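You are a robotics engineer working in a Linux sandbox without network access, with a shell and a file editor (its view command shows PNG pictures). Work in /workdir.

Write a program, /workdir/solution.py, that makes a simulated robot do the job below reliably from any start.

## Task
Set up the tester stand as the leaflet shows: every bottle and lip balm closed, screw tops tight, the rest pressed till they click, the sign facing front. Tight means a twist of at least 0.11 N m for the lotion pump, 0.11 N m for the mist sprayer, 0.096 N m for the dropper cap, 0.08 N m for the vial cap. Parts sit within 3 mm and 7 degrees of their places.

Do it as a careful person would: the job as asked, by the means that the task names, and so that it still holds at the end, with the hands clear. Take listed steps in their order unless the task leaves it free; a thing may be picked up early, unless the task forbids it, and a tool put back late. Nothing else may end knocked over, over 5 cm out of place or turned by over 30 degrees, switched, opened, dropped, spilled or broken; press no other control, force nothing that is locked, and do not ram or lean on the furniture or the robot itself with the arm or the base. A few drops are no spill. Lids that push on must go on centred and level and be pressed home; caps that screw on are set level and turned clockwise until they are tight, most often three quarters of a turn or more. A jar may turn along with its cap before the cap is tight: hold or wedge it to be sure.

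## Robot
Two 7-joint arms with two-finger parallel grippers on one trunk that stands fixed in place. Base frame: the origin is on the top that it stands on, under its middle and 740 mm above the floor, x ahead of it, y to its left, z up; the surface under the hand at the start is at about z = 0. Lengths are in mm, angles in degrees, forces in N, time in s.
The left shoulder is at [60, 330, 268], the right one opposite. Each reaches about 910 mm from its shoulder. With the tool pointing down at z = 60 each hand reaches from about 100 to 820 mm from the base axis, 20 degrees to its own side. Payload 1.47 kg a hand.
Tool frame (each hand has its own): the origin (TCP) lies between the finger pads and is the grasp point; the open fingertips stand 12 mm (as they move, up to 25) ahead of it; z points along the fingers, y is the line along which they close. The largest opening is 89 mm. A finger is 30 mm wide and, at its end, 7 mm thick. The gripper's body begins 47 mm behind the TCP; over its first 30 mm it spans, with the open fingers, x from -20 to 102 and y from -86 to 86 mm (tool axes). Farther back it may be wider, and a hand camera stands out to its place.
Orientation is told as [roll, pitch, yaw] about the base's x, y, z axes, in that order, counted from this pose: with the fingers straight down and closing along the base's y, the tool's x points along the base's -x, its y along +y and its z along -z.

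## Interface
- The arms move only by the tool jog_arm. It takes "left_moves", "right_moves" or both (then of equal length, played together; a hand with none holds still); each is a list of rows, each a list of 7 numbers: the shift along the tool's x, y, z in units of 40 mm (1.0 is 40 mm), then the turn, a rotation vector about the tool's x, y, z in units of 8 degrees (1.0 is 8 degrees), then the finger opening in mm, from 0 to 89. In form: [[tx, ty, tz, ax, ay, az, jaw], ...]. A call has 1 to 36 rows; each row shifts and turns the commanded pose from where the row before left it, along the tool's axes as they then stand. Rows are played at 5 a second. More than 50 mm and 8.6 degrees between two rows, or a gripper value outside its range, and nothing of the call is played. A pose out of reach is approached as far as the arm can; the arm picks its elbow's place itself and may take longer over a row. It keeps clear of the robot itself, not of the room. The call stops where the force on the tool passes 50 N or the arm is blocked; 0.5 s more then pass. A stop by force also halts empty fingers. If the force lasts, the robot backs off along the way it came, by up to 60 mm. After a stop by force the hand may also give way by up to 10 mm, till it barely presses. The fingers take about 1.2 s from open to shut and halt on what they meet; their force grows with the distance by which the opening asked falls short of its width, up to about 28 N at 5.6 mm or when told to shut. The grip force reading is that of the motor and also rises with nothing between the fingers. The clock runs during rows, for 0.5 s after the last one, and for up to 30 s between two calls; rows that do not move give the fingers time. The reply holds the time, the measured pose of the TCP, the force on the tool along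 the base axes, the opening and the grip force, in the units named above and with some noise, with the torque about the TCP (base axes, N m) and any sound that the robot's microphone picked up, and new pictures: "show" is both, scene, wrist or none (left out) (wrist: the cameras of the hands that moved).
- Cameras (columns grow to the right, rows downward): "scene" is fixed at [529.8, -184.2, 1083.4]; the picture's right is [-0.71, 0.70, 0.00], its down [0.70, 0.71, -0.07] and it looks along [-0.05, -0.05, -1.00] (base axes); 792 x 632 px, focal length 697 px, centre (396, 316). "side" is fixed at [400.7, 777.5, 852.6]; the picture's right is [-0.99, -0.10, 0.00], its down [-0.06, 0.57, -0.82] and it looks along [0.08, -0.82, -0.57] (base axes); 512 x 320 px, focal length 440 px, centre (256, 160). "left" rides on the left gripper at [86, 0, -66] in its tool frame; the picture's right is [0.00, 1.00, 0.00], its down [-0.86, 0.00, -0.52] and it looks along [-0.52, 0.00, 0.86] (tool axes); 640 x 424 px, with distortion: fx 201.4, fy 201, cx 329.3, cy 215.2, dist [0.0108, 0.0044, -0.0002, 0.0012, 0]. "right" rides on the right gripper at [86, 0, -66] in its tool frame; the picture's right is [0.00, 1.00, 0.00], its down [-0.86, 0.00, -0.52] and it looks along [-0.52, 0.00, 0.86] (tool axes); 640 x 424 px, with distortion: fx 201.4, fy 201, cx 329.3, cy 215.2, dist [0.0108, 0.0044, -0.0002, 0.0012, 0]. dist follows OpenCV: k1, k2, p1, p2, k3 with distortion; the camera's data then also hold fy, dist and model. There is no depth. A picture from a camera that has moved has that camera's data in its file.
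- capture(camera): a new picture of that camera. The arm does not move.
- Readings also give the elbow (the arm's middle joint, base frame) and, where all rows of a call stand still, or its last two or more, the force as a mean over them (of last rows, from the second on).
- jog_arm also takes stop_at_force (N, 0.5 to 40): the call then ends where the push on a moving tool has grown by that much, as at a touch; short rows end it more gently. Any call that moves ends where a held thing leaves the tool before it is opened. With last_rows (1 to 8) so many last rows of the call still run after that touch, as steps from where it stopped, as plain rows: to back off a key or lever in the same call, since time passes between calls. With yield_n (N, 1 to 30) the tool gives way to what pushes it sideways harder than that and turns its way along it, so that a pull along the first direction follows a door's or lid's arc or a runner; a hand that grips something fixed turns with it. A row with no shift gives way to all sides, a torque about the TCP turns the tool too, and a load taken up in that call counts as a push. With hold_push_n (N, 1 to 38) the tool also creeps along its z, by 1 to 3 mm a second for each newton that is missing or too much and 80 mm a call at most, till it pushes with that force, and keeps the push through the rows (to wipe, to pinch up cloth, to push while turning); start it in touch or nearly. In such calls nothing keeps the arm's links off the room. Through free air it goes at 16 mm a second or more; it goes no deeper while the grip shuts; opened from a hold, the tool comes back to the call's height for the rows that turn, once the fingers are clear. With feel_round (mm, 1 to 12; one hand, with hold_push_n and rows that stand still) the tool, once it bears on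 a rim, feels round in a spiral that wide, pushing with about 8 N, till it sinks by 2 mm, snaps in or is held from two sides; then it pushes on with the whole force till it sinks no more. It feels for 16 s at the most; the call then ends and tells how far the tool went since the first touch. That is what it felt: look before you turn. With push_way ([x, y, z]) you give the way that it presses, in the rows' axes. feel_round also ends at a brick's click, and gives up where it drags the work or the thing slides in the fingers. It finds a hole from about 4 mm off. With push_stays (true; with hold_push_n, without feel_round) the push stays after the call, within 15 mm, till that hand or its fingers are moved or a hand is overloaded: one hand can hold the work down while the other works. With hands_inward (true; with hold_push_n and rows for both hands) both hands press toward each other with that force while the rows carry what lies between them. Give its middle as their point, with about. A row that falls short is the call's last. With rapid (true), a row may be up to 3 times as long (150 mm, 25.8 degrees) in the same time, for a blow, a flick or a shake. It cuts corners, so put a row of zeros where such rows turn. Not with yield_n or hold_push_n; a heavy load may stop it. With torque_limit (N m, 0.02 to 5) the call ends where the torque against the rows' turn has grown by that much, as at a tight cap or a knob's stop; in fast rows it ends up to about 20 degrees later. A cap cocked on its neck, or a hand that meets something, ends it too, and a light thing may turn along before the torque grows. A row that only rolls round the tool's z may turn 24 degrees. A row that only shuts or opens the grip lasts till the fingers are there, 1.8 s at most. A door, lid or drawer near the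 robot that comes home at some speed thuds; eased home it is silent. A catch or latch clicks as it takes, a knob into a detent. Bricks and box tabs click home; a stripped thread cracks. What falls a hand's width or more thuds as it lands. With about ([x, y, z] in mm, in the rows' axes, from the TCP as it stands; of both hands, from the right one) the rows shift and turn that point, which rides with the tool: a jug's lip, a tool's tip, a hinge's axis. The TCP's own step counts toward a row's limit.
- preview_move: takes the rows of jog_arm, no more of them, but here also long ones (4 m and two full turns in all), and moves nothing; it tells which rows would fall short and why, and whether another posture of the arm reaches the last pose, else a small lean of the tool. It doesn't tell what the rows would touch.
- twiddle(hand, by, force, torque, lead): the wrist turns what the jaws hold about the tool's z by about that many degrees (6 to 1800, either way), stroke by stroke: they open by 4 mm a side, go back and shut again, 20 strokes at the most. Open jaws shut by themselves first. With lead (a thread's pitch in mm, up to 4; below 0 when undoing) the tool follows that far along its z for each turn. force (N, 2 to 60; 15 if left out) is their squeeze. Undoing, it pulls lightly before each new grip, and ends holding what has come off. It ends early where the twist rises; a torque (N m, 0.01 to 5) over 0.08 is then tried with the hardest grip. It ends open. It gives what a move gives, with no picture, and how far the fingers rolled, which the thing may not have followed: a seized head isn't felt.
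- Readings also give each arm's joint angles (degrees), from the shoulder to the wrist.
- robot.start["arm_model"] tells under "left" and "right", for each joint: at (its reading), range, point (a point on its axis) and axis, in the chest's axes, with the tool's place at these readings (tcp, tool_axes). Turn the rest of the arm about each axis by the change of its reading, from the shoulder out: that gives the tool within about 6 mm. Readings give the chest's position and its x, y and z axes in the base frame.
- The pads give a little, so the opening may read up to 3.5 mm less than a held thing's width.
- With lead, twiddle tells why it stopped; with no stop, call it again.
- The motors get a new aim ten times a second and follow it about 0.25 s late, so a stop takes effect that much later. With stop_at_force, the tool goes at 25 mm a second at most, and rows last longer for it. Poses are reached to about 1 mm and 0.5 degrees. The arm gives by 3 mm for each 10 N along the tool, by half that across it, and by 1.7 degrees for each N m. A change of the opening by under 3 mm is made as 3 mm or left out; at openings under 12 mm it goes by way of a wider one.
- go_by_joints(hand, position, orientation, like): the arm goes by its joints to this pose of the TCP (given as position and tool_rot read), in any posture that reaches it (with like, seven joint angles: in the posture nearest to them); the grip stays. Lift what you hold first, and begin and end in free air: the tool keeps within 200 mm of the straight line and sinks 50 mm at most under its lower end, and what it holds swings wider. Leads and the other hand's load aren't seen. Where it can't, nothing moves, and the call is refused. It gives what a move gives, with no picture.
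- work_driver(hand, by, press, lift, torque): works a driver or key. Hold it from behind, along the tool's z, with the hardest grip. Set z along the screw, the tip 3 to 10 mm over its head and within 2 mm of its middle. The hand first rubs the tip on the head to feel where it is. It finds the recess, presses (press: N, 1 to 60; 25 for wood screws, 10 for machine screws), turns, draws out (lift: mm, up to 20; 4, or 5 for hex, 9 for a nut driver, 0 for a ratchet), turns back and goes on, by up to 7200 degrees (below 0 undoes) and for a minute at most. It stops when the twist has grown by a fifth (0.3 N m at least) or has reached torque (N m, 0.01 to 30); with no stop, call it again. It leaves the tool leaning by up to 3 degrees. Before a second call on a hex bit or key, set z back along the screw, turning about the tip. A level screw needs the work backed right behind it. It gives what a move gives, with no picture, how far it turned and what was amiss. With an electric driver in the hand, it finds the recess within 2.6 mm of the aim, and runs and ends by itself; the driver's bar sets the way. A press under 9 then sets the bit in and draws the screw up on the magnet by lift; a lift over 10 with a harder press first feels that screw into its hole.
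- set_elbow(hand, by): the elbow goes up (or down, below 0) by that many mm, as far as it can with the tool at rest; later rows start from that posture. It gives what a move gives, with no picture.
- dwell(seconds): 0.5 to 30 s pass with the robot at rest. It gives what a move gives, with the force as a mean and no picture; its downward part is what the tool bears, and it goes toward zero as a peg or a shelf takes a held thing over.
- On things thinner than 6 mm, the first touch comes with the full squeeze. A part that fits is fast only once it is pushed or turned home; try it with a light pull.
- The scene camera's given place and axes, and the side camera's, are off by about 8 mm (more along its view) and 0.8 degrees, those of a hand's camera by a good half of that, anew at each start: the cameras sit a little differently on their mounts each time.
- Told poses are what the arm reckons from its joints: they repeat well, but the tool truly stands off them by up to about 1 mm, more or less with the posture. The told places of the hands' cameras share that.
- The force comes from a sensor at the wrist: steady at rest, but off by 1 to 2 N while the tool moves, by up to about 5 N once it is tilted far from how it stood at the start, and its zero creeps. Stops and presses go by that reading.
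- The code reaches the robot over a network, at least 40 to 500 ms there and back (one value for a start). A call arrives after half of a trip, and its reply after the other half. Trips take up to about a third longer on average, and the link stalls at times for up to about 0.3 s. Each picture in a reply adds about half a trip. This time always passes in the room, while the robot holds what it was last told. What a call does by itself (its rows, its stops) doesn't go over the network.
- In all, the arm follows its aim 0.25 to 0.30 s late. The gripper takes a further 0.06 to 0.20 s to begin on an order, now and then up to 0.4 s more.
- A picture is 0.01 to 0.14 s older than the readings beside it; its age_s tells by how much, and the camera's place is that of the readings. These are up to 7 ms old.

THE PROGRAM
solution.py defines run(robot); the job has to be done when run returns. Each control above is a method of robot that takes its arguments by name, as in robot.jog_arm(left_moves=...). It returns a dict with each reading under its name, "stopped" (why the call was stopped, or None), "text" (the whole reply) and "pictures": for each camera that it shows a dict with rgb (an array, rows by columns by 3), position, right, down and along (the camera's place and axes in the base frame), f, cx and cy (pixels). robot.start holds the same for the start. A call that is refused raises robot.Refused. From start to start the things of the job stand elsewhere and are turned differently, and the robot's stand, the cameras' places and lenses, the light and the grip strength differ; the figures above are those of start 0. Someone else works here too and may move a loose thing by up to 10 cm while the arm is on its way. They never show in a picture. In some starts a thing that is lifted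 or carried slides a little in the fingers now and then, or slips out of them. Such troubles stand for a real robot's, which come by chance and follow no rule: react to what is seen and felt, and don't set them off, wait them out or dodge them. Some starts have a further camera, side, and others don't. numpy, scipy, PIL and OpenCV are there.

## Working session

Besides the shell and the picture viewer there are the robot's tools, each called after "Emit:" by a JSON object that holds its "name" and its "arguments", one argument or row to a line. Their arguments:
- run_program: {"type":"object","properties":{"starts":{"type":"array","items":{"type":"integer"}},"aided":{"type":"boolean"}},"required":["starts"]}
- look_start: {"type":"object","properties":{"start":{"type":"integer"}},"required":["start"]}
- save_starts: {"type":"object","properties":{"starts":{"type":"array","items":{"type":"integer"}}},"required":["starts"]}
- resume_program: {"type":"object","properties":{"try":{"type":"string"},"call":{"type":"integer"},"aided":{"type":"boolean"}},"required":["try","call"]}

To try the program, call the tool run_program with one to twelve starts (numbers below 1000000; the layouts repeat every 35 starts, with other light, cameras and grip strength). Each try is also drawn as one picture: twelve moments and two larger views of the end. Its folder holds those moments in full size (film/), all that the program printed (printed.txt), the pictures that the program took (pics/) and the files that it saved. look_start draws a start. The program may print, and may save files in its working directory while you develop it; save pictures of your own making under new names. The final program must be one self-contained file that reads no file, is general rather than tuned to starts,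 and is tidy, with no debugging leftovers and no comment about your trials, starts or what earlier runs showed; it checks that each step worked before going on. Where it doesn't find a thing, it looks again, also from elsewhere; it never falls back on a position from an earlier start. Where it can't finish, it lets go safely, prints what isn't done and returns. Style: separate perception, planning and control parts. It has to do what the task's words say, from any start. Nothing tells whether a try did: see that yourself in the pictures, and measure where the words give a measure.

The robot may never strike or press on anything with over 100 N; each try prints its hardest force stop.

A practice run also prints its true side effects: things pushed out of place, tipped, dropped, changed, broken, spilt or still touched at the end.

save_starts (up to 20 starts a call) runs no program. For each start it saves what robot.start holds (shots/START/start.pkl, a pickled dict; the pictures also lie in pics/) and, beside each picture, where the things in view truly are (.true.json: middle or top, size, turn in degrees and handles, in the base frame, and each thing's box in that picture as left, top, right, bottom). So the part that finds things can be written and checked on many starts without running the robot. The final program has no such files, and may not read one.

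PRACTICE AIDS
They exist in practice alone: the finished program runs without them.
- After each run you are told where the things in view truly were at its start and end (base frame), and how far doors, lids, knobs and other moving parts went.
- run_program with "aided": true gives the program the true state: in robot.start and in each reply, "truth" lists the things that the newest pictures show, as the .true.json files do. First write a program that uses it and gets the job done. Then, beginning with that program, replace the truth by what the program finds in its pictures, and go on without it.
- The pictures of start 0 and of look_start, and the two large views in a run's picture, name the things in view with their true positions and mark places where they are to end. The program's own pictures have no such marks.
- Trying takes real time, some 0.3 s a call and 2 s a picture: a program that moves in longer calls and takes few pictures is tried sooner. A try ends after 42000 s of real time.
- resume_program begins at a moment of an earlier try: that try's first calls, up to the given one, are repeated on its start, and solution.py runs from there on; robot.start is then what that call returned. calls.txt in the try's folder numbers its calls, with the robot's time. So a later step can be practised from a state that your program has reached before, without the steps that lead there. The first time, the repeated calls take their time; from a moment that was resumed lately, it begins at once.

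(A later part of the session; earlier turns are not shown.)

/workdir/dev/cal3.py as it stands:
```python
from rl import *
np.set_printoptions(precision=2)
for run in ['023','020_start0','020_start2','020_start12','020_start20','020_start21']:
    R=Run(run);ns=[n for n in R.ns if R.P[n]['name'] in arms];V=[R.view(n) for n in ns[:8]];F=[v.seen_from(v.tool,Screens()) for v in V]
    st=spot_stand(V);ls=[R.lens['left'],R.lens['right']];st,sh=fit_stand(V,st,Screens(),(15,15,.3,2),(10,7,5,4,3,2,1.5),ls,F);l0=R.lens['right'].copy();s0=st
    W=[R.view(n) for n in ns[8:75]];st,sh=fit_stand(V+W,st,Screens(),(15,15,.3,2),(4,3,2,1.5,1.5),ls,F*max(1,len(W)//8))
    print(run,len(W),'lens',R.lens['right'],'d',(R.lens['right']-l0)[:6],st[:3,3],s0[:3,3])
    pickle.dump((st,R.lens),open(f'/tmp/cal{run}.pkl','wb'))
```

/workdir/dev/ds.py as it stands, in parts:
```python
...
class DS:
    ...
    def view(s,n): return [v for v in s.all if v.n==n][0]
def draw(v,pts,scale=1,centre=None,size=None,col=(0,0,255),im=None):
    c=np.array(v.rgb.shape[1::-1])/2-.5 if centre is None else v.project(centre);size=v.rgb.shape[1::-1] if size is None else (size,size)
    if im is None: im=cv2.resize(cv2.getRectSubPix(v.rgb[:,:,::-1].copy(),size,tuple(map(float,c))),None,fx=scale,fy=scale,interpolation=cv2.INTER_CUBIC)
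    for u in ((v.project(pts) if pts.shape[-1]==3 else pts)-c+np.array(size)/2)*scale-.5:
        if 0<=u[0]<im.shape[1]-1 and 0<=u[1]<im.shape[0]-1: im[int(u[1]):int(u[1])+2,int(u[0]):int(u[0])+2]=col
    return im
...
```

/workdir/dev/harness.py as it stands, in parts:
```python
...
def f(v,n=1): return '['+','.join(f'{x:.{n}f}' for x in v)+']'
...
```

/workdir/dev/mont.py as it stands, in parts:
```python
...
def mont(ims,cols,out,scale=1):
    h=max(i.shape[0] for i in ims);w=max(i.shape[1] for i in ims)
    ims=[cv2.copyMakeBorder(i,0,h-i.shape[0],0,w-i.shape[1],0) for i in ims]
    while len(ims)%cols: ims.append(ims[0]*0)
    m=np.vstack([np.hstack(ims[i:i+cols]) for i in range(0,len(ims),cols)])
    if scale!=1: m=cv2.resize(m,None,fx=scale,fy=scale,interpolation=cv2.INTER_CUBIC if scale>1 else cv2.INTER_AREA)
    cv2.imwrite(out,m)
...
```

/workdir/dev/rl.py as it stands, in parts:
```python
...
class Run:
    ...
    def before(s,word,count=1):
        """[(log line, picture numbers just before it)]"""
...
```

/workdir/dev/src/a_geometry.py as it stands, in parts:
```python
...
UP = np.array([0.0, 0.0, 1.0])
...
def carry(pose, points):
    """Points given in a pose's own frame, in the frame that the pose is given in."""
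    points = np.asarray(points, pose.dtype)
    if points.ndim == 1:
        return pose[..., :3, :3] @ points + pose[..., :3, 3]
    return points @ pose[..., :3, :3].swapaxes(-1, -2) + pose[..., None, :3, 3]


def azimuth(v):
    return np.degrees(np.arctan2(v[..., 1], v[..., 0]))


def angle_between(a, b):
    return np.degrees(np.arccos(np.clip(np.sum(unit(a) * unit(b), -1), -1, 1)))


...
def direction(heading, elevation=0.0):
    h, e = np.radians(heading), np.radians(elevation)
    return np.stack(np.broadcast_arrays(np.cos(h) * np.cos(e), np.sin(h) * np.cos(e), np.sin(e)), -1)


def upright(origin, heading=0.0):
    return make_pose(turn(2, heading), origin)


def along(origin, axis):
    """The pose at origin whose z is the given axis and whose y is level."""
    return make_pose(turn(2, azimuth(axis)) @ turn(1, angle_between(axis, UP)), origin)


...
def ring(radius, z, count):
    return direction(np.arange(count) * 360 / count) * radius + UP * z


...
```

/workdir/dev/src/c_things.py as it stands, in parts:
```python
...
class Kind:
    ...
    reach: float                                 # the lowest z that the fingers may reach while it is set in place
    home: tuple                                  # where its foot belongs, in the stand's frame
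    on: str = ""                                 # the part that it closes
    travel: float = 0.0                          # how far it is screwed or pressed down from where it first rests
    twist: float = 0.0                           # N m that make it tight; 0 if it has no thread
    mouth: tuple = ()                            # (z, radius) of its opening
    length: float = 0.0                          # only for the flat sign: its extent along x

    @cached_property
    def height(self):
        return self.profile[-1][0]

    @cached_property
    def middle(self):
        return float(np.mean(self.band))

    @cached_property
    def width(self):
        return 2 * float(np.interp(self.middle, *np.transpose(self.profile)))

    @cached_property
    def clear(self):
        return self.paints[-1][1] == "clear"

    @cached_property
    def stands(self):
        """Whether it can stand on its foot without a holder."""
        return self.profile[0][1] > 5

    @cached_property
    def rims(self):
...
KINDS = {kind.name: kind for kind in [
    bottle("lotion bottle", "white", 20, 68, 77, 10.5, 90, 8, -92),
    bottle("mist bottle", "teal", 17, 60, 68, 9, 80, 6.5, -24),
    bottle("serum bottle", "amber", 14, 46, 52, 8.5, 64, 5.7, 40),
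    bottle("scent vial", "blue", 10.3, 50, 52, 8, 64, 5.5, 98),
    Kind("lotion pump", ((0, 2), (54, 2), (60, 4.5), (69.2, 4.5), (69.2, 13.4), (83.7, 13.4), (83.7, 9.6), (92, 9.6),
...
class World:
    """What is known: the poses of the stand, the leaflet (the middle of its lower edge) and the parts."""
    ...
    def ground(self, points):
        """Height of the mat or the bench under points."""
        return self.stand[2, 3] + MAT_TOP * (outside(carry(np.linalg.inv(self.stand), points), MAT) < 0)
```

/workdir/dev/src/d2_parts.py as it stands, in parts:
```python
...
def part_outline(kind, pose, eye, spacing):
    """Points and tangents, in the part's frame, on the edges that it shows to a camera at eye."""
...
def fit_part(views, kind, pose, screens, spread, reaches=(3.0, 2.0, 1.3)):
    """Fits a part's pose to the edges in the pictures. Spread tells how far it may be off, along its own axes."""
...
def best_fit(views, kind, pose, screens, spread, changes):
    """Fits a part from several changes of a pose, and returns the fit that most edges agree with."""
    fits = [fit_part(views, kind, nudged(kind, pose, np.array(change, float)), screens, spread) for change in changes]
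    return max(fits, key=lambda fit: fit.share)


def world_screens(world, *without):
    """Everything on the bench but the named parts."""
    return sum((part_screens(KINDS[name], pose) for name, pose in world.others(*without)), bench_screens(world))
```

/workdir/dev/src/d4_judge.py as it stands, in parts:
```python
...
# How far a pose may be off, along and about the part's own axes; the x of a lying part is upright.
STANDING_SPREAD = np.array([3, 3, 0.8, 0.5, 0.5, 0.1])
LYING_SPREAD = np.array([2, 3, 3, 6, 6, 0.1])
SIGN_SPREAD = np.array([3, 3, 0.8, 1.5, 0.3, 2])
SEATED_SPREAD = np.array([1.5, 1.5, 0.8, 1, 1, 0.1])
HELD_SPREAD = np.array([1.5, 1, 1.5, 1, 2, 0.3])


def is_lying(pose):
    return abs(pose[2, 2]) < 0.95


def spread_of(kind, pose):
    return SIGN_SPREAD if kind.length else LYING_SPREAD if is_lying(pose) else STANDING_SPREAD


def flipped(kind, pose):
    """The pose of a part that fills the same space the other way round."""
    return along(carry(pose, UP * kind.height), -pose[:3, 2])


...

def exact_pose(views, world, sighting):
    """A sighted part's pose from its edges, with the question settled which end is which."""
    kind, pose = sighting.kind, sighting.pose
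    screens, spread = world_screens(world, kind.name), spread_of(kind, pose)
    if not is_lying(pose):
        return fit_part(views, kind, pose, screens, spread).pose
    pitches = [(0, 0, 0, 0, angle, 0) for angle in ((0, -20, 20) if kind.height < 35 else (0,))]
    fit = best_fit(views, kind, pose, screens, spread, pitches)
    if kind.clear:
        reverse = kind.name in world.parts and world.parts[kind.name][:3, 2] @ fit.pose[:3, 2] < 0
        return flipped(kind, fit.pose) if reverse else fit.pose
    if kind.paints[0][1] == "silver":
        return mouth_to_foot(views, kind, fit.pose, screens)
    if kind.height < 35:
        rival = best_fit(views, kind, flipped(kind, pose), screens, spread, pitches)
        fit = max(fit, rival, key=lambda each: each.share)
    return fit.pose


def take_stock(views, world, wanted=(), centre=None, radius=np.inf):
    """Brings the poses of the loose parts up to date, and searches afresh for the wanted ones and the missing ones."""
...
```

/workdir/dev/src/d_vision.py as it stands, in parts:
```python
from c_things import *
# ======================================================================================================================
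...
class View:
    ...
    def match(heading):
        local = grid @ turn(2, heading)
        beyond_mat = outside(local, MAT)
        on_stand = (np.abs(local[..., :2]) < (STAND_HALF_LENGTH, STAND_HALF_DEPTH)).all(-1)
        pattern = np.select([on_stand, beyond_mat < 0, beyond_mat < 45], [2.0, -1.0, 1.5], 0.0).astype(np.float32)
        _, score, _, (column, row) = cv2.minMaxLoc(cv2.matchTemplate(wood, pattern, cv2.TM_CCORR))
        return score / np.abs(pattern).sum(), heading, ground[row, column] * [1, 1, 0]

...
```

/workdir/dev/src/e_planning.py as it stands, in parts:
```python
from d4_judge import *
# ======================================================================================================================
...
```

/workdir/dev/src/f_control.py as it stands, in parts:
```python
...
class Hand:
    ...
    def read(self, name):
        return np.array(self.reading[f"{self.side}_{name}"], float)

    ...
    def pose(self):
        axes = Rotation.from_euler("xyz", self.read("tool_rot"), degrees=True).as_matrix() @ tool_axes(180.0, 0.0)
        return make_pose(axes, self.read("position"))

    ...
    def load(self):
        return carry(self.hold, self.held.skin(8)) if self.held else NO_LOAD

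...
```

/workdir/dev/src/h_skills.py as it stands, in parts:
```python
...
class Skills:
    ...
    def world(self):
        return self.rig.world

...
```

```bash
cd /workdir/dev; time python cal3.py; grep -v '^#' ../runs/023_start0/out.txt | cut -c1-200 | sed -n '150,300p'
```

```text
023 67 lens [-0.09 -3.74 -7.45 -0.04 -0.23  0.02  0.04 -0.75 -0.88 -0.03] d [ 0.19 -0.36 -0.03  0.08 -0.15 -0.05] [ 515.9  -332.77   -0.26] [ 515.97 -333.18   -0.01]
020_start0 14 lens [ 0.05 -3.51 -6.56 -0.16 -0.14  0.05 -0.36 -0.5  -0.07 -0.02] d [ 0.24 -0.05 -0.26 -0.06 -0.02  0.01] [ 515.87 -333.17   -0.39] [ 515.75 -333.02   -0.07]
020_start2 16 lens [ 5.96  1.31 -3.6   0.71 -0.06 -0.19 -0.01 -0.5  -1.29 -0.01] d [ 0.26  0.22  0.07  0.05  0.01 -0.01] [ 516.5  -331.25    0.03] [ 516.28 -330.93   -0.01]
020_start12 10 lens [ 1.25  1.61  0.15 -0.15 -0.02  0.04 -0.62  0.05  0.17  0.02] d [-0.15  0.29 -0.35 -0.   -0.01 -0.01] [ 515.91 -332.42   -0.39] [ 515.98 -332.27   -0.11]
020_start20 13 lens [ 1.65 -0.78 -0.63 -0.23  0.1   0.18 -0.29 -0.2  -0.79  0.08] d [-0.17  1.2  -1.    0.   -0.07 -0.03] [ 516.69 -331.03    0.01] [ 516.41 -330.9    -0.02]
020_start21 15 lens [-4.65  4.17 -3.44  0.18 -0.12 -0.44 -0.65 -0.6  -1.1  -0.03] d [ 0.44 -0.03 -0.46  0.02  0.01 -0.02] [ 515.66 -333.65   -0.52] [ 515.11 -333.48   -0.14]
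HOLD 0.74 n229 d0.48 [-1.1 -0.7 -0.4] 1.0
HOLD 0.73 n478 d0.65 [-0.4  0.8  1. ] 0.5
SEATED mist bottle 0.95 n168 d0.74 [-0.6  0.7 -0.1] [-23.6  16.9  33.5]
Trouble: the mist sprayer has shifted too far in the fingers.
STEP dropper cap
LOCATE dropper cap {'mist sprayer', 'pink cap'} [147.8  71.7  19.6] [0.  0.5 0.5] [-0.55, -0.83, 0.04]
Trouble: the dropper cap cannot be taken where it is.
STEP dropper cap
LOCATE dropper cap {'mist sprayer', 'pink cap'} [147.9  71.   21.5] [0.5 0.5 1.9] [-0.54, -0.84, 0.06]
Trouble: the dropper cap cannot be taken where it is.
STEP dropper cap
LOCATE dropper cap {'mist sprayer'} [147.9  71.5  20.4] [-0.4 -0.3 -1.1] [-0.56, -0.82, 0.07]
Trouble: the dropper cap cannot be taken where it is.
STEP dropper cap
LOCATE dropper cap {'mist sprayer'} [147.6  71.4  19.1] [ 0.3 -0.1 -1.3] [-0.55, -0.83, 0.03]
Trouble: the dropper cap cannot be taken where it is.
STEP roller insert
LOCATE roller insert {'mist sprayer'} [393.  -56.9   7.5] [ 0.1 -0.4 -0.2] [0.19, 0.98, 0.03]
PLAN roller insert 9.2 [-24.    0.   20.5] (-56, 2, 33, np.float64(1.1)) (-195, 90, 33, np.float64(3.5))
SIGHT roller insert 0.90 0.90 n48 d2.01 [ 1.4 -0.9 -0.3]
SIGHT roller insert 0.58 0.28 n53 d1.91 [-0.1 -0.   0.1]
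Trouble: the roller insert is no longer where it was.
STEP roller insert
LOCATE roller insert {'mist sprayer'} [393.3 -57.4   7.8] [-1.3  1.4  0.6] [0.14, 0.99, 0.05]
PLAN roller insert 9.2 [-24.    0.   20.5] (-53, 3, 33, np.float64(1.1)) (-195, 90, 33, np.float64(3.6))
SIGHT roller insert 0.86 0.83 n48 d2.06 [ 0.3 -0.7  0.1]
SIGHT roller insert 0.84 0.81 n54 d1.74 [ 0.1 -0.1  0.6]
HOLD 0.82 n38 d0.77 [-0.7  0.2 -0.2] 0.3
HOLD 0.85 n78 d1.33 [0.2 0.3 0.7] 0.4
SEATED scent vial 0.66 n182 d0.82 [-0.3 -0.   0. ] [98.9 16.4 34. ]
INSERT roller insert [0. 0. 0.] gap -0.7 foot 91.1
SEATED roller insert 0.84 n77 d0.85 [-0.2 -0.5  0. ] [98.7 16.9 91.8]
SEATED roller insert 0.68 n92 d0.87 [-0.8  1.3  0.1] [100.1  16.6  91.9]
PRESS roller insert first -0.5 last -1.6 top 111.1 1
STEP vial cap
LOCATE vial cap {'mist sprayer'} [323.  -72.7  18.4] [-1.9 -4.5 -0.5] [0.2, 0.88, 0.43]
PLAN vial cap 5.1 [17.9  0.  28.2] (-238, 4, 39, np.float64(1.2)) (-35, -60, 39, np.float64(2.3))
SIGHT vial cap 0.51 0.53 n94 d1.59 [ 0.1 -0.2  0.6]
SIGHT vial cap 0.54 0.59 n150 d1.23 [-0.1  0.2  0.3]
HOLD 0.26 n121 d0.51 [-0.2  0.2 -0.1] 0.3
HOLD 0.69 n242 d0.78 [-1.7  0.   3.4] 5.4
SEATED roller insert 0.35 n317 d0.41 [0.  0.3 0.6] [100.4  16.3  90.2]
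Trouble: the vial cap has shifted too far in the fingers.
STEP vial cap
LOCATE vial cap {'mist sprayer'} [321.4 -70.4  19.2] [-0.3 -2.4 -0. ] [0.27, 0.9, 0.34]
PLAN vial cap 4.9 [-17.9   0.   28.2] (-62, -10, 39, np.float64(1.1)) (-205, 60, 39, np.float64(2.0))
SIGHT vial cap 0.62 0.66 n100 d1.63 [0.1 0.8 1. ]
SIGHT vial cap 0.71 0.74 n112 d0.87 [-0.1  0.   0.1]
HOLD 0.77 n95 d1.49 [1.3 0.8 6.8] 9.5
Trouble: the right arm was stopped on its way (stopped (right hand): the held thing left the tool; the commanded pose is now the measured one).
Putting back: the vial cap slipped out of the fingers.
STEP vial cap
LOCATE vial cap set() [268.9  24.   18.2] [ 0.9  0.9 -1.9] [-0.89, -0.29, 0.35]
Trouble: the vial cap cannot be taken where it is.
STEP vial cap
LOCATE vial cap set() [269.1  25.   19.5] [-0.8 -0.6  1.4] [-0.87, -0.36, 0.35]
Trouble: the vial cap cannot be taken where it is.
STEP pink tube
LOCATE pink tube set() [-130.  -102.2   43.8] [-1.4 -1.  -0.7] [0.0, 0.0, 1.0]
PLAN pink tube 2.5 [-0.1 -0.  49. ] (-85, 0, 35, np.float64(1.3)) (-95, 0, 35, np.float64(1.3))
SIGHT pink tube 0.86 0.87 n115 d0.87 [-0.1 -0.4 -0.1]
SIGHT pink tube 0.70 0.69 n150 d0.76 [-0.1  0.2  0.1]
HOLD 0.82 n111 d0.61 [0.5 0.3 0.2] 0.6
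HOLD 0.70 n233 d0.95 [ 0.6 -0.2 -0.4] 0.3
STAND 0.75 [-0.6  0.2 -0. ]
INSERT pink tube [0. 0. 0.] gap -0.0 foot 15.8
SEATED pink tube 0.81 n72 d0.85 [ 0.2  0.2 -0.1] [-90.  -43.9  15.9]
STEP yellow tube
LOCATE yellow tube set() [-307.9  -27.2   44.1] [ 0.5  0.7 -0.2] [-0.0, -0.0, 1.0]
PLAN yellow tube 4.0 [-3.  -0.1 48.9] (-135, 5, 35, np.float64(1.8)) (-95, 5, 35, np.float64(1.9))
SIGHT yellow tube 0.56 0.55 n113 d0.86 [-0.4 -0.4 -0.1]
SIGHT yellow tube 0.69 0.81 n149 d0.75 [-0.5  0.1 -0.4]
HOLD 0.79 n107 d0.60 [-0.2  0.4 -0. ] 0.6
HOLD 0.78 n213 d1.02 [-0.  -0.2 -0.5] 0.2
STAND 0.77 [-0.2 -0.   0. ]
INSERT yellow tube [0. 0. 0.] gap -0.0 foot 15.8
SEATED yellow tube 0.86 n76 d0.83 [ 0.8 -0.2 -0. ] [-30.7 -44.   16. ]
STEP green tube
LOCATE green tube set() [-334.3   21.7   43.8] [ 0.6  0.2 -0.4] [-0.0, 0.0, 1.0]
PLAN green tube 4.4 [-3.1  0.1 48.9] (-135, 5, 35, np.float64(2.1)) (-85, 5, 35, np.float64(2.1))
SIGHT green tube 0.81 0.78 n113 d0.84 [-0.1  0.2 -0. ]
SIGHT green tube 0.83 0.87 n149 d0.71 [-0.3 -0.1 -0.1]
HOLD 0.72 n128 d0.60 [-0.7  0.7 -0.1] 0.7
HOLD 0.74 n253 d1.00 [-0.4 -0.3  0.5] 0.3
STAND 0.78 [ 0.4 -0.  -0. ]
INSERT green tube [0. 0. 0.] gap -0.9 foot 14.9
SEATED green tube 0.79 n80 d0.84 [ 0.2  0.5 -0.1] [ 30.2 -44.1  15.9]
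STEP purple tube
LOCATE purple tube set() [ -26.7 -129.2   44.2] [-0.2 -1.1 -0.3] [-0.0, -0.0, 1.0]
PLAN purple tube 2.5 [ 0.1 -0.  49. ] (-135, 0, 35, np.float64(0.9)) (-105, 0, 35, np.float64(1.7))
SIGHT purple tube 0.80 0.80 n115 d0.86 [-0.   1.2 -0.1]
SIGHT purple tube 0.85 0.89 n149 d0.71 [-0.8  0.2 -0.5]
HOLD 0.84 n106 d0.63 [-1.   0.9  0. ] 1.2
HOLD 0.81 n244 d1.00 [-0.   0.5  0.4] 0.6
STAND 0.75 [-0.2 -0.5  0.1]
INSERT purple tube [0. 0. 0.] gap 12.1 foot 28.0
INSERT purple tube [0.9 0.  0. ] gap 12.7 foot 28.6
INSERT purple tube [0.5 0.8 0. ] gap 12.6 foot 28.5
INSERT purple tube [-0.4  0.8  0. ] gap 12.9 foot 28.8
INSERT purple tube [-0.9  0.   0. ] gap 10.7 foot 26.6
INSERT purple tube [-0.5 -0.8  0. ] gap 11.1 foot 27.0
INSERT purple tube [ 0.5 -0.8  0. ] gap 12.6 foot 28.5
INSERT purple tube [1.8 0.  0. ] gap 12.8 foot 28.7
INSERT purple tube [1.4 1.2 0. ] gap 12.8 foot 28.7
INSERT purple tube [0.3 1.8 0. ] gap 12.9 foot 28.8
INSERT purple tube [-0.9  1.6  0. ] gap 12.4 foot 28.3
INSERT purple tube [-1.7  0.6  0. ] gap 12.5 foot 28.4
INSERT purple tube [-1.7 -0.6  0. ] gap 10.3 foot 26.2
INSERT purple tube [-0.9 -1.6  0. ] gap -0.9 foot 15.0
SEATED purple tube 0.79 n82 d0.85 [-0.3  0.8 -0.1] [ 90.7 -43.9  15.9]
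STEP pink cap
LOCATE pink cap set() [329.6 171.2   8.6] [ 1.1 -0.1 -1.6] [-0.0, -0.0, 1.0]
PLAN pink cap 10.8 [16.5  0.  28.3] (-75, -30, 35, np.float64(4.8)) (-15, -30, 35, np.float64(2.2))
SIGHT pink cap 0.45 0.42 n86 d1.08 [-0.1 -0.9  0.1]
SIGHT pink cap 0.58 0.69 n95 d0.76 [0.4 0.5 0.8]
HOLD 0.73 n81 d0.85 [ 0.4  0.8 -0.1] 0.8
HOLD 0.84 n148 d0.91 [ 2.8 -0.6 -4.5] 0.4
SEATED pink tube 0.70 n237 d0.53 [0.1 0.3 0.1] [-89.4 -44.8  16. ]
Trouble: the pink cap has shifted too far in the fingers.
STEP pink cap
LOCATE pink cap {'mist sprayer'} [329.2 174.6   8.7] [-3.1 -3.1 -3.2] [-0.0, -0.0, 1.0]
PLAN pink cap 10.0 [17.2 -0.  27.9] (-85, -35, 35, np.float64(3.9)) (-15, -35, 35, np.float64(2.1))
SIGHT pink cap 0.59 0.59 n87 d1.09 [ 0.  -1.4  0.2]
SIGHT pink cap 0.69 0.72 n96 d0.75 [0.5 0.4 0.6]
Trouble: the fingers closed to 0 mm where the pink cap should be.
STEP pink cap
LOCATE pink cap set() [334.4 230.2   9.1] [-43.5 -34.5  -0.4] [0.0, 0.0, 1.0]
PLAN pink cap 25.7 [12.  -0.  29.8] (-75, -30, 35, np.float64(17.1)) (-135, -30, 35, np.float64(3.2))
Trouble: the right arm finds no free way.
STEP pink cap
LOCATE pink cap set() [333.7 226.4   8.9] [ 3.2  2.2 -0.2] [-0.0, -0.0, 1.0]
PLAN pink cap 24.4 [10.5  0.  29.8] (-75, -30, 35, np.float64(15.2)) (-35, -30, 35, np.float64(3.2))
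Trouble: the right arm finds no free way.
STEP yellow cap
LOCATE yellow cap set() [ 267.9 -107.8   18. ] [-0.8 -0.5  0.3] [-0.0, 0.0, 1.0]
PLAN yellow cap 4.5 [-0.  0. 28.] (-45, 0, 35, np.float64(1.2)) (-75, 0, 35, np.float64(1.3))
SIGHT yellow cap 0.90 0.90 n73 d0.90 [ 1.1 -0.7 -0.2]
SIGHT yellow cap 0.78 0.76 n84 d0.79 [ 0.3 -0.2 -0.2]
HOLD 0.92 n51 d1.36 [ 2.8  0.1 -1.7] 6.7
HOLD 0.82 n102 d0.90 [ 0.6 -0.1 -0.9] 0.3
SEATED yellow tube 0.70 n179 d0.68 [-0.2  0.5 -0.1] [-29.6 -44.5  15.9]
Trouble: the yellow cap has shifted too far in the fingers.
STEP yellow cap
LOCATE yellow cap set() [ 266.3 -104.6   18. ] [-0.4 -3.3 -2.9] [-0.0, 0.0, 1.0]
PLAN yellow cap 3.6 [-0. -0. 28.] (45, 0, 35, np.float64(0.8)) (45, 0, 35, np.float64(0.9))
SIGHT yellow cap 0.78 0.77 n74 d0.92 [ 0.5  0.1 -0.2]
SIGHT yellow cap 0.81 0.80 n83 d0.81 [ 0.3  0.4 -0.2]
HOLD 0.60 n53 d0.67 [-0.5 -0.1 -0.2] 0.9
HOLD 0.67 n102 d1.04 [ 0.7 -0.1 -0.5] 1.4
SEATED yellow tube 0.65 n170 d0.73 [-0.7  0.3  0.1] [-28.9 -44.2  16. ]
Trouble: the yellow cap has shifted too far in the fingers.
real	0m15.063s
user	0m16.461s
sys	0m0.192s
```

```bash
cd /workdir; grep -n "fingers closed to 0" runs/023_start0/out.txt; n=$(grep -n "fingers closed to 0" runs/023_start0/out.txt | head -1 | cut -d: -f1); sed -n "$((n-22)),$((n+3))p" runs/023_start0/out.txt | cut -c1-220; ls runs/023_start0; cat runs/023_start0/printed.txt | tail -30 | cut -c1-400; grep -v '^#' runs/023_start0/out.txt | tail -60 | cut -c1-160
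```

```text
981:Trouble: the fingers closed to 0 mm where the pink cap should be.
#691 1078s R jog25 {'stop_at_force': 3.0} p[160.8,-224.3,33.3] r[-1,-30,-120] F[-0.5,0.6,-0.5] M[-0.110,-0.100,0.120] w17.7 g28 STOP14 touch
#692 1079s R jog1  p[160.9,-224.2,33.3] r[-1,-31,-120] F[-0.7,0.6,-0.8] M[-0.100,-0.080,0.110] w34.8 g0 
#693 1080s R jog2  p[160.0,-224.3,82.6] r[-1,-30,-120] F[-0.7,0.8,-1.0] M[-0.150,-0.060,0.110] w34.8 g0 
STEP pink cap
#694 1084s R go_by_j dq4 q[2,21,65,113,-14,103,132]  p[228.9,-65.9,193.4] r[39,22,131] F[-0.7,0.6,-1.0] M[-0.140,-0.060,0.150] w34.8 g0 
#695 1086s R go_by_j dq0 q[-13,-30,69,156,22,70,152]  p[182.7,-186.1,77.5] r[0,31,60] F[-0.9,0.7,-0.8] M[-0.130,-0.100,0.130] w34.8 g0 
#696 pic right
#697 1087s R go_by_j dq0 q[-13,-30,69,156,22,70,152]  p[182.8,-186.0,77.5] r[0,31,60] F[-0.6,0.8,-0.8] M[-0.140,-0.070,0.120] w34.8 g0 
#698 pic right
LOCATE pink cap {'mist sprayer'} [329.2 174.6   8.7] [-3.1 -3.1 -3.2] [-0.0, -0.0, 1.0]
PLAN pink cap 10.0 [17.2 -0.  27.9] (-85, -35, 35, np.float64(3.9)) (-15, -35, 35, np.float64(2.1))
#699 1093s R go_by_j dq0 q[-15,-30,69,154,28,86,44]  p[124.4,-187.4,98.5] r[37,-21,154] F[-0.6,0.7,-1.2] M[-0.140,0.000,0.150] w34.8 g0 
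#700 1095s R go_by_j dq3 q[-13,-35,66,160,26,77,-27]  p[160.7,-222.0,81.9] r[-0,-35,-130] F[-0.6,0.8,-0.9] M[-0.150,-0.060,0.150] w34.8 g0 
#701 pic right
SIGHT pink cap 0.59 0.59 n87 d1.09 [ 0.  -1.4  0.2]
#702 1096s R jog1  p[160.6,-223.6,61.4] r[-0,-35,-130] F[-0.8,0.9,-0.8] M[-0.150,-0.080,0.150] w34.8 g0 
#703 pic right
SIGHT pink cap 0.69 0.72 n96 d0.75 [0.5 0.4 0.6]
#704 1097s R jog1  p[162.0,-223.1,54.7] r[0,-35,-130] F[-0.7,0.8,-1.0] M[-0.150,-0.060,0.140] w34.8 g0 
#705 1099s R jog8 {'stop_at_force': 4.0} p[161.8,-223.3,33.5] r[0,-35,-130] F[-0.7,0.9,-1.0] M[-0.170,-0.050,0.150] w34.8 g0 
#706 1101s R jog1  p[161.8,-223.4,33.5] r[0,-35,-130] F[-0.8,0.7,-1.0] M[-0.140,-0.060,0.140] w0.0 g22 
#707 1102s R jog1  p[161.8,-223.4,33.5] r[0,-35,-130] F[-0.8,0.8,-1.0] M[-0.170,-0.050,0.150] w34.8 g0 
Trouble: the fingers closed to 0 mm where the pink cap should be.
#708 1103s R jog2  p[161.9,-223.5,81.8] r[0,-35,-130] F[-0.6,0.7,-0.9] M[-0.140,-0.040,0.120] w34.8 g0 
STEP pink cap
#709 1105s R go_by_j dq2 q[-6,-31,67,155,22,81,12]  p[138.1,-189.0,99.2] r[23,-31,-162] F[-0.6,0.9,-1.3] M[-0.180,-0.040,0.140] w34.8 g0 
calls.txt
film
film.png
out.txt
pics
pics.pkl
printed.txt
solution.py
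solution.py:2067: UserWarning: Gimbal lock detected. Setting third angle to zero since it is not possible to uniquely determine all angles.
  self.travel(hand, stroke.joints)
cap has shifted too far in the fingers.
Trouble: the yellow cap has shifted too far in the fingers.
Trouble: the yellow cap has shifted too far in the fingers.
Trouble: the green cap has shifted too far in the fingers.
Trouble: the green cap has shifted too far in the fingers.
Trouble: the green cap has shifted too far in the fingers.
Trouble: the green cap has shifted too far in the fingers.
Trouble: the purple cap has shifted too far in the fingers.
Trouble: the purple cap has shifted too far in the fingers.
Trouble: the purple cap has shifted too far in the fingers.
Trouble: the purple cap has shifted too far in the fingers.
Traceback (most recent call last):
CPU 182 WALL 2185 calls 1039

PLAN purple cap 3.6 [ 0. -0. 28.] (45, 0, 35, np.float64(0.8)) (-45, 0, 35, np.float64(0.9))
SIGHT purple cap 0.97 0.97 n74 d0.89 [0.4 0.3 0. ]
SIGHT purple cap 0.92 0.86 n83 d0.78 [-0.1 -0.1  0.1]
HOLD 0.67 n51 d0.66 [-0.5  0.  -0.3] 1.1
HOLD 0.62 n102 d1.10 [ 0.1  0.1 -0.4] 0.5
SEATED purple tube 0.79 n168 d0.67 [ 0.3 -0.2  0.1] [ 90.9 -44.4  16. ]
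Trouble: the purple cap has shifted too far in the fingers.
STEP purple cap
LOCATE purple cap set() [ 233.1 -140.6   17.7] [-1.  -0.6 -1.3] [-0.0, 0.0, 1.0]
PLAN purple cap 3.2 [-0.  0. 28.] (-45, 0, 35, np.float64(0.5)) (-45, 0, 35, np.float64(0.7))
SIGHT purple cap 0.86 0.88 n74 d0.89 [ 0.4 -0.5  0.2]
SIGHT purple cap 0.84 0.81 n84 d0.78 [-0.1  0.2  0.3]
HOLD 0.87 n68 d1.60 [-1.2  1.   2.7] 10.2
HOLD 0.66 n111 d1.07 [ 0.5 -0.5 -0.2] 0.4
SEATED purple tube 0.84 n188 d0.70 [ 0.  -0.1  0.3] [ 90.8 -44.4  16.3]
Trouble: the purple cap has shifted too far in the fingers.
STEP purple cap
LOCATE purple cap set() [ 234.8 -141.2   17.8] [-0.7  1.5  0.1] [0.0, 0.0, 1.0]
PLAN purple cap 3.9 [-0. -0. 28.] (-55, 0, 35, np.float64(1.2)) (-45, 0, 35, np.float64(0.7))
SIGHT purple cap 0.86 0.86 n76 d0.89 [-0.  -0.5  0.1]
SIGHT purple cap 0.84 0.79 n84 d0.80 [ 0.1 -0.1  0.2]
HOLD 0.60 n55 d0.65 [-0.2  0.1 -0.2] 0.3
HOLD 0.69 n108 d1.16 [ 4.   0.1 -3.6] 3.7
SEATED purple tube 0.77 n171 d0.70 [-0.1  0.  -0.2] [ 90.9 -44.3  16. ]
Trouble: the purple cap has shifted too far in the fingers.
STEP sign
LOCATE sign set() [  0.4 119.2 105.5] [ 0.   0.1 -0.5] [0.0, 0.0, 1.0]
PLAN sign 3.8 [ -0.1   0.6 110.1] (-180, 0, 22, np.float64(2.7)) (-180, 0, 22, np.float64(1.2))
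SIGHT sign 1.00 1.00 n82 d0.74 [-0.5 -0.7 -0.2]
SIGHT sign 0.95 0.91 n134 d0.50 [-0.1 -0.  -0.4]
HOLD 0.95 n102 d0.49 [-2.2  0.1 -0. ] 0.6
HOLD 0.69 n192 d1.32 [ 2.5  0.2 -0. ] 1.1
STAND 0.69 [ 0.2  0.1 -0.2]
Traceback (most recent call last):
  File "solution.py", line 2557, in run
    _run(r)
    ~~~~^^^
  File "solution.py", line 2542, in run
    job.carry_out()
    ~~~~~~~~~~~~~^^
  File "solution.py", line 2535, in carry_out
    self.do_step(name)
    ~~~~~~~~~~~~^^^^^^
  File "solution.py", line 2525, in do_step
    self.fetch_and_set(name)
    ~~~~~~~~~~~~~~~~~~^^^^^^
  File "solution.py", line 2500, in fetch_and_set
    return self.skills.set_in_place(hand, transfer.place)
           ~~~~~~~~~~~~~~~~~~~~~~~~^^^^^^^^^^^^^^^^^^^^^^
  File "solution.py", line 2367, in set_in_place
    self.insert(hand, low)
    ~~~~~~~~~~~^^^^^^^^^^^
  File "solution.py", line 2340, in insert
    depth, slack = entry_depth(kind), max(0.45 * engagement(kind), 2.5)
                                                 ~~~~~~~~~~^^^^^^
  File "solution.py", line 1775, in engagement
    return min(entry_depth(kind) - next(z for z, radius in kind.profile if radius > 5), 12.0)
                                   ~~~~^^^^^^^^^^^^^^^^^^^^^^^^^^^^^^^^^^^^^^^^^^^^^^^
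StopIteration
CPU 182 WALL 2185 calls 1039
```

```bash
cd /workdir/dev; cp -r src old/src_ctx5; python - <<'EOF'
import re
def sub(f,a,b,n=1):
    p=f'/workdir/dev/src/{f}.py';t=open(p).read();assert t.count(a)>=1,(f,a[:60]);open(p,'w').write(t.replace(a,b,n))
sub('c_things','''    @cached_property
    def rims(self):''','''    @cached_property
    def flanks(self):
        """(slant of its axis, height of its middle) for each way in which it can lie on level ground."""
        corners, found = np.array(self.profile, float), []
        while len(corners) > 1:
            slopes = azimuth(corners[1:] - corners[0])
            end = 1 + np.flatnonzero(slopes > slopes.max() - 0.01)[-1]
            side, slope = corners[end] - corners[0], slopes.max()
            if np.linalg.norm(side) > 5:
                found.append((90 - slope, (corners[0] - [self.middle, 0]) @ direction(slope + 90)[:2]))
            corners = corners[end:]
        return found

    @cached_property
    def rims(self):''')
sub('d4_judge','''STANDING_SPREAD = np.array([3, 3, 0.8, 0.5, 0.5, 0.1])
LYING_SPREAD = np.array([2, 3, 3, 6, 6, 0.1])
SIGN_SPREAD = np.array([3, 3, 0.8, 1.5, 0.3, 2])
SEATED_SPREAD = np.array([1.5, 1.5, 0.8, 1, 1, 0.1])
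HELD_SPREAD = np.array([1.5, 1, 1.5, 1, 2, 0.3])
''','''STANDING_SPREAD = np.array([3, 3, 0.4, 0.4, 0.4, 0.1])
LYING_SPREAD = np.array([0.4, 3, 3, 6, 0.8, 0.1])
PROPPED_SPREAD = np.array([2, 3, 3, 6, 6, 0.1])
SIGN_SPREAD = np.array([3, 3, 0.4, 1.5, 0.3, 2])
SEATED_SPREAD = np.array([1.5, 1.5, 0.4, 0.7, 0.7, 0.1])
TAKEN_STANDING_SPREAD = np.array([0.8, 0.5, 0.3, 0.5, 0.4, 0.3])
TAKEN_LYING_SPREAD = np.array([0.3, 0.5, 1.0, 0.5, 1.0, 0.3])
CARRIED_SPREAD = np.array([0.25, 0.3, 1.5, 0.3, 0.3, 0.3])
SLIPPED_SPREAD = np.array([2, 0.5, 3, 0.5, 4, 0.3])
''')
sub('d4_judge','''def exact_pose(views, world, sighting):''','''def fit_lying(views, world, kind, pose, screens):
    """Fits a lying part: on one of its flanks, unless the edges say clearly that it is propped up by something."""
    middle, heading = carry(pose, UP * kind.middle), azimuth(pose[:3, 2])
    short, fits = kind.height < 35, []
    for slant, height in kind.flanks:
        if short or abs(slant - angle_between(pose[:3, 2], UP)) < 12:
            axis = direction(heading, 90 - slant)
            flat = along(np.r_[middle[:2], world.ground(middle) + height] - axis * kind.middle, axis)
            fits.append(best_fit(views, kind, flat, screens, LYING_SPREAD, [(0, 0, z, 0, 0, 0) for z in (0, -2, 2)]))
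    pitches = [(0, 0, 0, 0, angle, 0) for angle in ((0, -20, 20) if short else (0,))]
    propped = best_fit(views, kind, pose, screens, PROPPED_SPREAD, pitches)
    return max(*fits, replace(propped, share=propped.share - 0.12), key=lambda fit: fit.share) if fits else propped


def exact_pose(views, world, sighting):''')
sub('d4_judge','''    screens, spread = world_screens(world, kind.name), spread_of(kind, pose)
    if not is_lying(pose):
        return fit_part(views, kind, pose, screens, spread).pose
    pitches = [(0, 0, 0, 0, angle, 0) for angle in ((0, -20, 20) if kind.height < 35 else (0,))]
    fit = best_fit(views, kind, pose, screens, spread, pitches)
''','''    screens = world_screens(world, kind.name)
    if not is_lying(pose):
        return fit_part(views, kind, pose, screens, STANDING_SPREAD).pose
    fit = fit_lying(views, world, kind, pose, screens)
''')
sub('d4_judge','''        rival = best_fit(views, kind, flipped(kind, pose), screens, spread, pitches)
        fit = max(fit, rival, key=lambda each: each.share)
''','''        fit = max(fit, fit_lying(views, world, kind, flipped(kind, pose), screens), key=lambda each: each.share)
''')
EOF
python -c "
from harness import *
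from c_things import *
for k in KINDS.values(): print(k.name,np.round(k.flanks,1).tolist())" | head -13; cat ds.py | head -40; cat tclose.py; cat mont.py
```

```text
lotion bottle [[90.0, 20.0], [110.7, 22.6], [114.4, 23.2]]
mist bottle [[90.0, 17.0], [109.7, 19.7], [112.6, 20.2]]
serum bottle [[90.0, 14.0], [107.0, 16.6]]
scent vial [[90.0, 10.3], [99.3, 11.9]]
lotion pump [[80.6, 14.5], [90.0, 13.4], [104.9, 14.7]]
mist sprayer [[80.6, 12.9], [90.0, 11.9], [104.4, 13.2]]
dropper cap [[76.3, 13.3], [77.0, 12.8], [90.0, 11.5], [103.2, 12.9], [128.7, 22.6]]
roller insert [[72.6, 8.2], [90.0, 7.5]]
wide cover [[90.0, 12.3]]
slim cover [[90.0, 10.8]]
vial cap [[90.0, 10.4]]
pink tube [[90.0, 8.4], [97.1, 9.7]]
yellow tube [[90.0, 8.4], [97.1, 9.7]]
"""Development only: datasets with calibration."""
from harness import *
from d_vision import *
from mont import mont
import ast
arms={h:Arm(h) for h in('left','right')}
NAMES={'header sign':'sign','wide clear cover':'wide cover','slim clear cover':'slim cover'}
def mkview(p,lens):
    r=p['reading'];sc=Screens();name=p['name']
    for h,a in arms.items():
        q=np.array(r[h+'_joint angles']);sc+=arm_screens(a,q,h!=name)
        if h==name: sc+=hand_screens(make_pose(Rotation.from_euler("xyz",r[h+'_tool_rot'],degrees=True).as_matrix()@tool_axes(180.,0.),r[h+'_position']),r[h+'_grip_width'])
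    v=View(p,lens[name],sc);v.n=p['n'];v.name=name;v.reading=r;return v
class DS:
    def __init__(s,run,verbose=False):
        P=load(run);s.lens={c:np.zeros(10) for c in('left','right','scene','side')};s.all=[mkview(p,s.lens) for p in P];s.run=run
        s.first=[v for v in s.all if v.n==0];n=[v.n for v in s.all if v.name=='scene' and v.n>0][0]
        s.survey=[v for v in s.all if 0<v.n<=n];s.close=[v for v in s.all if v.n>n]
        s.truth=json.load(open(f"/workdir/shots/{int(run.split('start')[1])%35}/pics/000_scene.true.json"))['things']
        for v in s.all:
            for t in v.reading.get('truth',[]):
                if all(np.linalg.norm(np.array(t['centre'])-u['centre'])>8 for u in s.truth): s.truth.append(t)
        for t in s.truth: t['name']=NAMES.get(t['name'],t['name'])
        f=f'/tmp/cal_{run}.pkl'
        if os.path.exists(f):
            st,lf,L=pickle.load(open(f,'rb'))
            for c in L: s.lens[c][:]=L[c]
        else:
            t=time.time();hv=[v for v in s.survey if v.name!='scene'];st=spot_stand(hv)
            st,share=fit_stand(hv,st,Screens(),(15,15,.3,2),(10,7,5,3,2,1.5),[s.lens["left"],s.lens["right"]])
            lf=find_leaflet(hv,st)
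            print(run,'stand',st[:3,3].round(2).tolist(),azimuth(st[:3,0]).round(2),'share',round(share,2),f'{time.time()-t:.1f}s','leaf',(np.linalg.inv(st)@lf)[:2,3],azimuth((np.linalg.inv(st)@lf)[:3,0]).round(1));print('   L',s.lens['left'],'R',s.lens['right'])
            pickle.dump((st,lf,s.lens),open(f,'wb'))
        s.world=World(st,lf);s.inv=np.linalg.inv(st)
    def S(s,*u): return carry(s.world.stand,np.array(u,float))
    def view(s,n): return [v for v in s.all if v.n==n][0]
def draw(v,pts,scale=1,centre=None,size=None,col=(0,0,255),im=None):
    c=np.array(v.rgb.shape[1::-1])/2-.5 if centre is None else v.project(centre);size=v.rgb.shape[1::-1] if size is None else (size,size)
    if im is None: im=cv2.resize(cv2.getRectSubPix(v.rgb[:,:,::-1].copy(),size,tuple(map(float,c))),None,fx=scale,fy=scale,interpolation=cv2.INTER_CUBIC)
    for u in ((v.project(pts) if pts.shape[-1]==3 else pts)-c+np.array(size)/2)*scale-.5:
from v4 import *
o=[]
for r in sys.argv[2:]:
    D=DS(f'020_start{r}');V=[v for v in D.survey if v.name!='scene'];T=tposes(D);sign=('sign',D.world.stand@upright([0,119.5,8]))
    found=Search(V,D.world,[sign]).find([n for n in KINDS if n!='sign']);K={n:s.pose for n,s in found.items()};K.update(T)
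    for n in sys.argv[1].split(','):
        k=KINDS[n];c=carry(T[n],UP*k.height/2)
        def off(v):
            d=(c-v.eye)@v.told[:3,:3];return np.hypot(*d[:2])
        W=sorted(D.close,key=off)[:2];t=[t for t in W[1].reading['truth'] if NAMES.get(t['name'],t['name'])==n]
        t=t[0] if t else [t for t in D.truth if t['name']==n][0];known=[sign]+[(m,p) for m,p in K.items() if m!=n]
        t0=time.time();S=Search(W,D.world,known,c,40);msg=''
        for m in ([n] if 'cover' not in n else [n,'wide cover' if 'slim' in n else 'slim cover']):
            ss=sorted(S.sightings(KINDS[m]),key=lambda s:-s.worth)
            if not ss: msg+=' none';continue
            s=ss[0];rival=next((x for x in ss if angle_between(x.axis,s.axis)>40),None)
            sc=sum((part_screens(KINDS[a],p) for a,p in known),bench_screens(D.world))
            f=fit_part(W,KINDS[m],s.pose,sc,np.array([3,3,3,8,8,.1]) if abs(s.axis[2])<.95 else np.array([3,3,.5,.5,.5,.1]))
            e=carry(f.pose,UP*k.height/2)-t['centre']
            msg+=f" | {m[:4]} {s.score:.0f} {s.score/s.area:.1f} riv {rival.score/s.score if rival else 0:.2f}@{angle_between(rival.axis,s.axis) if rival else 0:.0f} t{angle_between(s.axis,UP):.0f}>{angle_between(f.pose[:3,2],UP):.0f}/{t['tilt']} e{e} sh{f.share:.2f}"
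            if m==n:
                for v in W: o.append(draw(v,carry(f.pose,part_outline(k,f.pose,v.eye,3)[0]),2,c,100))
        print(r,n,msg)
mont(o,8,'/workdir/pics/m.png')
import sys,cv2,numpy as np
def mont(ims,cols,out,scale=1):
    h=max(i.shape[0] for i in ims);w=max(i.shape[1] for i in ims)
    ims=[cv2.copyMakeBorder(i,0,h-i.shape[0],0,w-i.shape[1],0) for i in ims]
    while len(ims)%cols: ims.append(ims[0]*0)
    m=np.vstack([np.hstack(ims[i:i+cols]) for i in range(0,len(ims),cols)])
    if scale!=1: m=cv2.resize(m,None,fx=scale,fy=scale,interpolation=cv2.INTER_CUBIC if scale>1 else cv2.INTER_AREA)
    cv2.imwrite(out,m)
if __name__=='__main__':
    ims=[]
    for f in sys.argv[3:]:
        i=cv2.imread(f);cv2.putText(i,f.split('/')[-1][:-4],(4,14),0,.5,(0,0,255),1);ims.append(i)
    mont(ims,int(sys.argv[1]),'/workdir/pics/m.png',float(sys.argv[2]))
```

```bash
cd /workdir/dev; sed -i 's/if np.linalg.norm(side) > 5:/if np.linalg.norm(side) > 4.5:/' src/c_things.py; sed -n 40,50p ds.py; cat > t4.py <<'EOF'
from rl import *
R=Run('023');st,L=pickle.load(open('/tmp/cal023.pkl','rb'))
for c in L: R.lens[c][:]=L[c]
o=[]
for l,ns in R.before('LOCATE',2):
    n=re.match(r'LOCATE (\w+ \w+|sign)',l).group(1)
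    if n not in sys.argv[1].split(','): continue
    c=carry(st,np.array(re.findall(r'\[([^\]]*)\]',l)[0].split(),float));w=World(st,st@upright([30,231,0],-2.5));V=[R.view(k) for k in ns]
    take_stock(V,w,[n],c,25)
    if n in w.missing: print(n,'missing');continue
    p=w.parts[n];k=KINDS[n];f=fit_part(V,k,p,world_screens(w,n),spread_of(k,p))
    print(n,ns,carry(np.linalg.inv(st),w.middle(n)),round(azimuth(p[:3,2])),round(angle_between(p[:3,2],UP),1),round(f.share,2))
    for v in V: o.append(draw(v,carry(p,np.vstack([part_outline(k,p,v.eye,3)[0],ring(3,0,12)])),3,c,90))
mont(o,6,'/workdir/pics/m.png')
EOF
python t4.py "vial cap,roller insert,dropper cap"
```

```text
    for u in ((v.project(pts) if pts.shape[-1]==3 else pts)-c+np.array(size)/2)*scale-.5:
        if 0<=u[0]<im.shape[1]-1 and 0<=u[1]<im.shape[0]-1: im[int(u[1]):int(u[1])+2,int(u[0]):int(u[0])+2]=col
    return im
if __name__=='__main__':
    for r in sys.argv[1:]: D=DS(r)Traceback (most recent call last):
  File "/workdir/dev/t4.py", line 1, in <module>
    from rl import *
  File "/workdir/dev/rl.py", line 3, in <module>
    from i_job import *
  File "/workdir/dev/src/i_job.py", line 1, in <module>
    from h_skills import *
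  File "/workdir/dev/src/h_skills.py", line 1, in <module>
    from g_scout import *
  File "/workdir/dev/src/g_scout.py", line 1, in <module>
    from f_control import *
  File "/workdir/dev/src/f_control.py", line 1, in <module>
    from e_planning import *
  File "/workdir/dev/src/e_planning.py", line 1, in <module>
    from d4_judge import *
  File "/workdir/dev/src/d4_judge.py", line 121, in <module>
    def fit_hold(views, kind, hold, spread=HELD_SPREAD):
                                           ^^^^^^^^^^^
NameError: name 'HELD_SPREAD' is not defined. Did you mean: 'LENS_SPREAD'?
```

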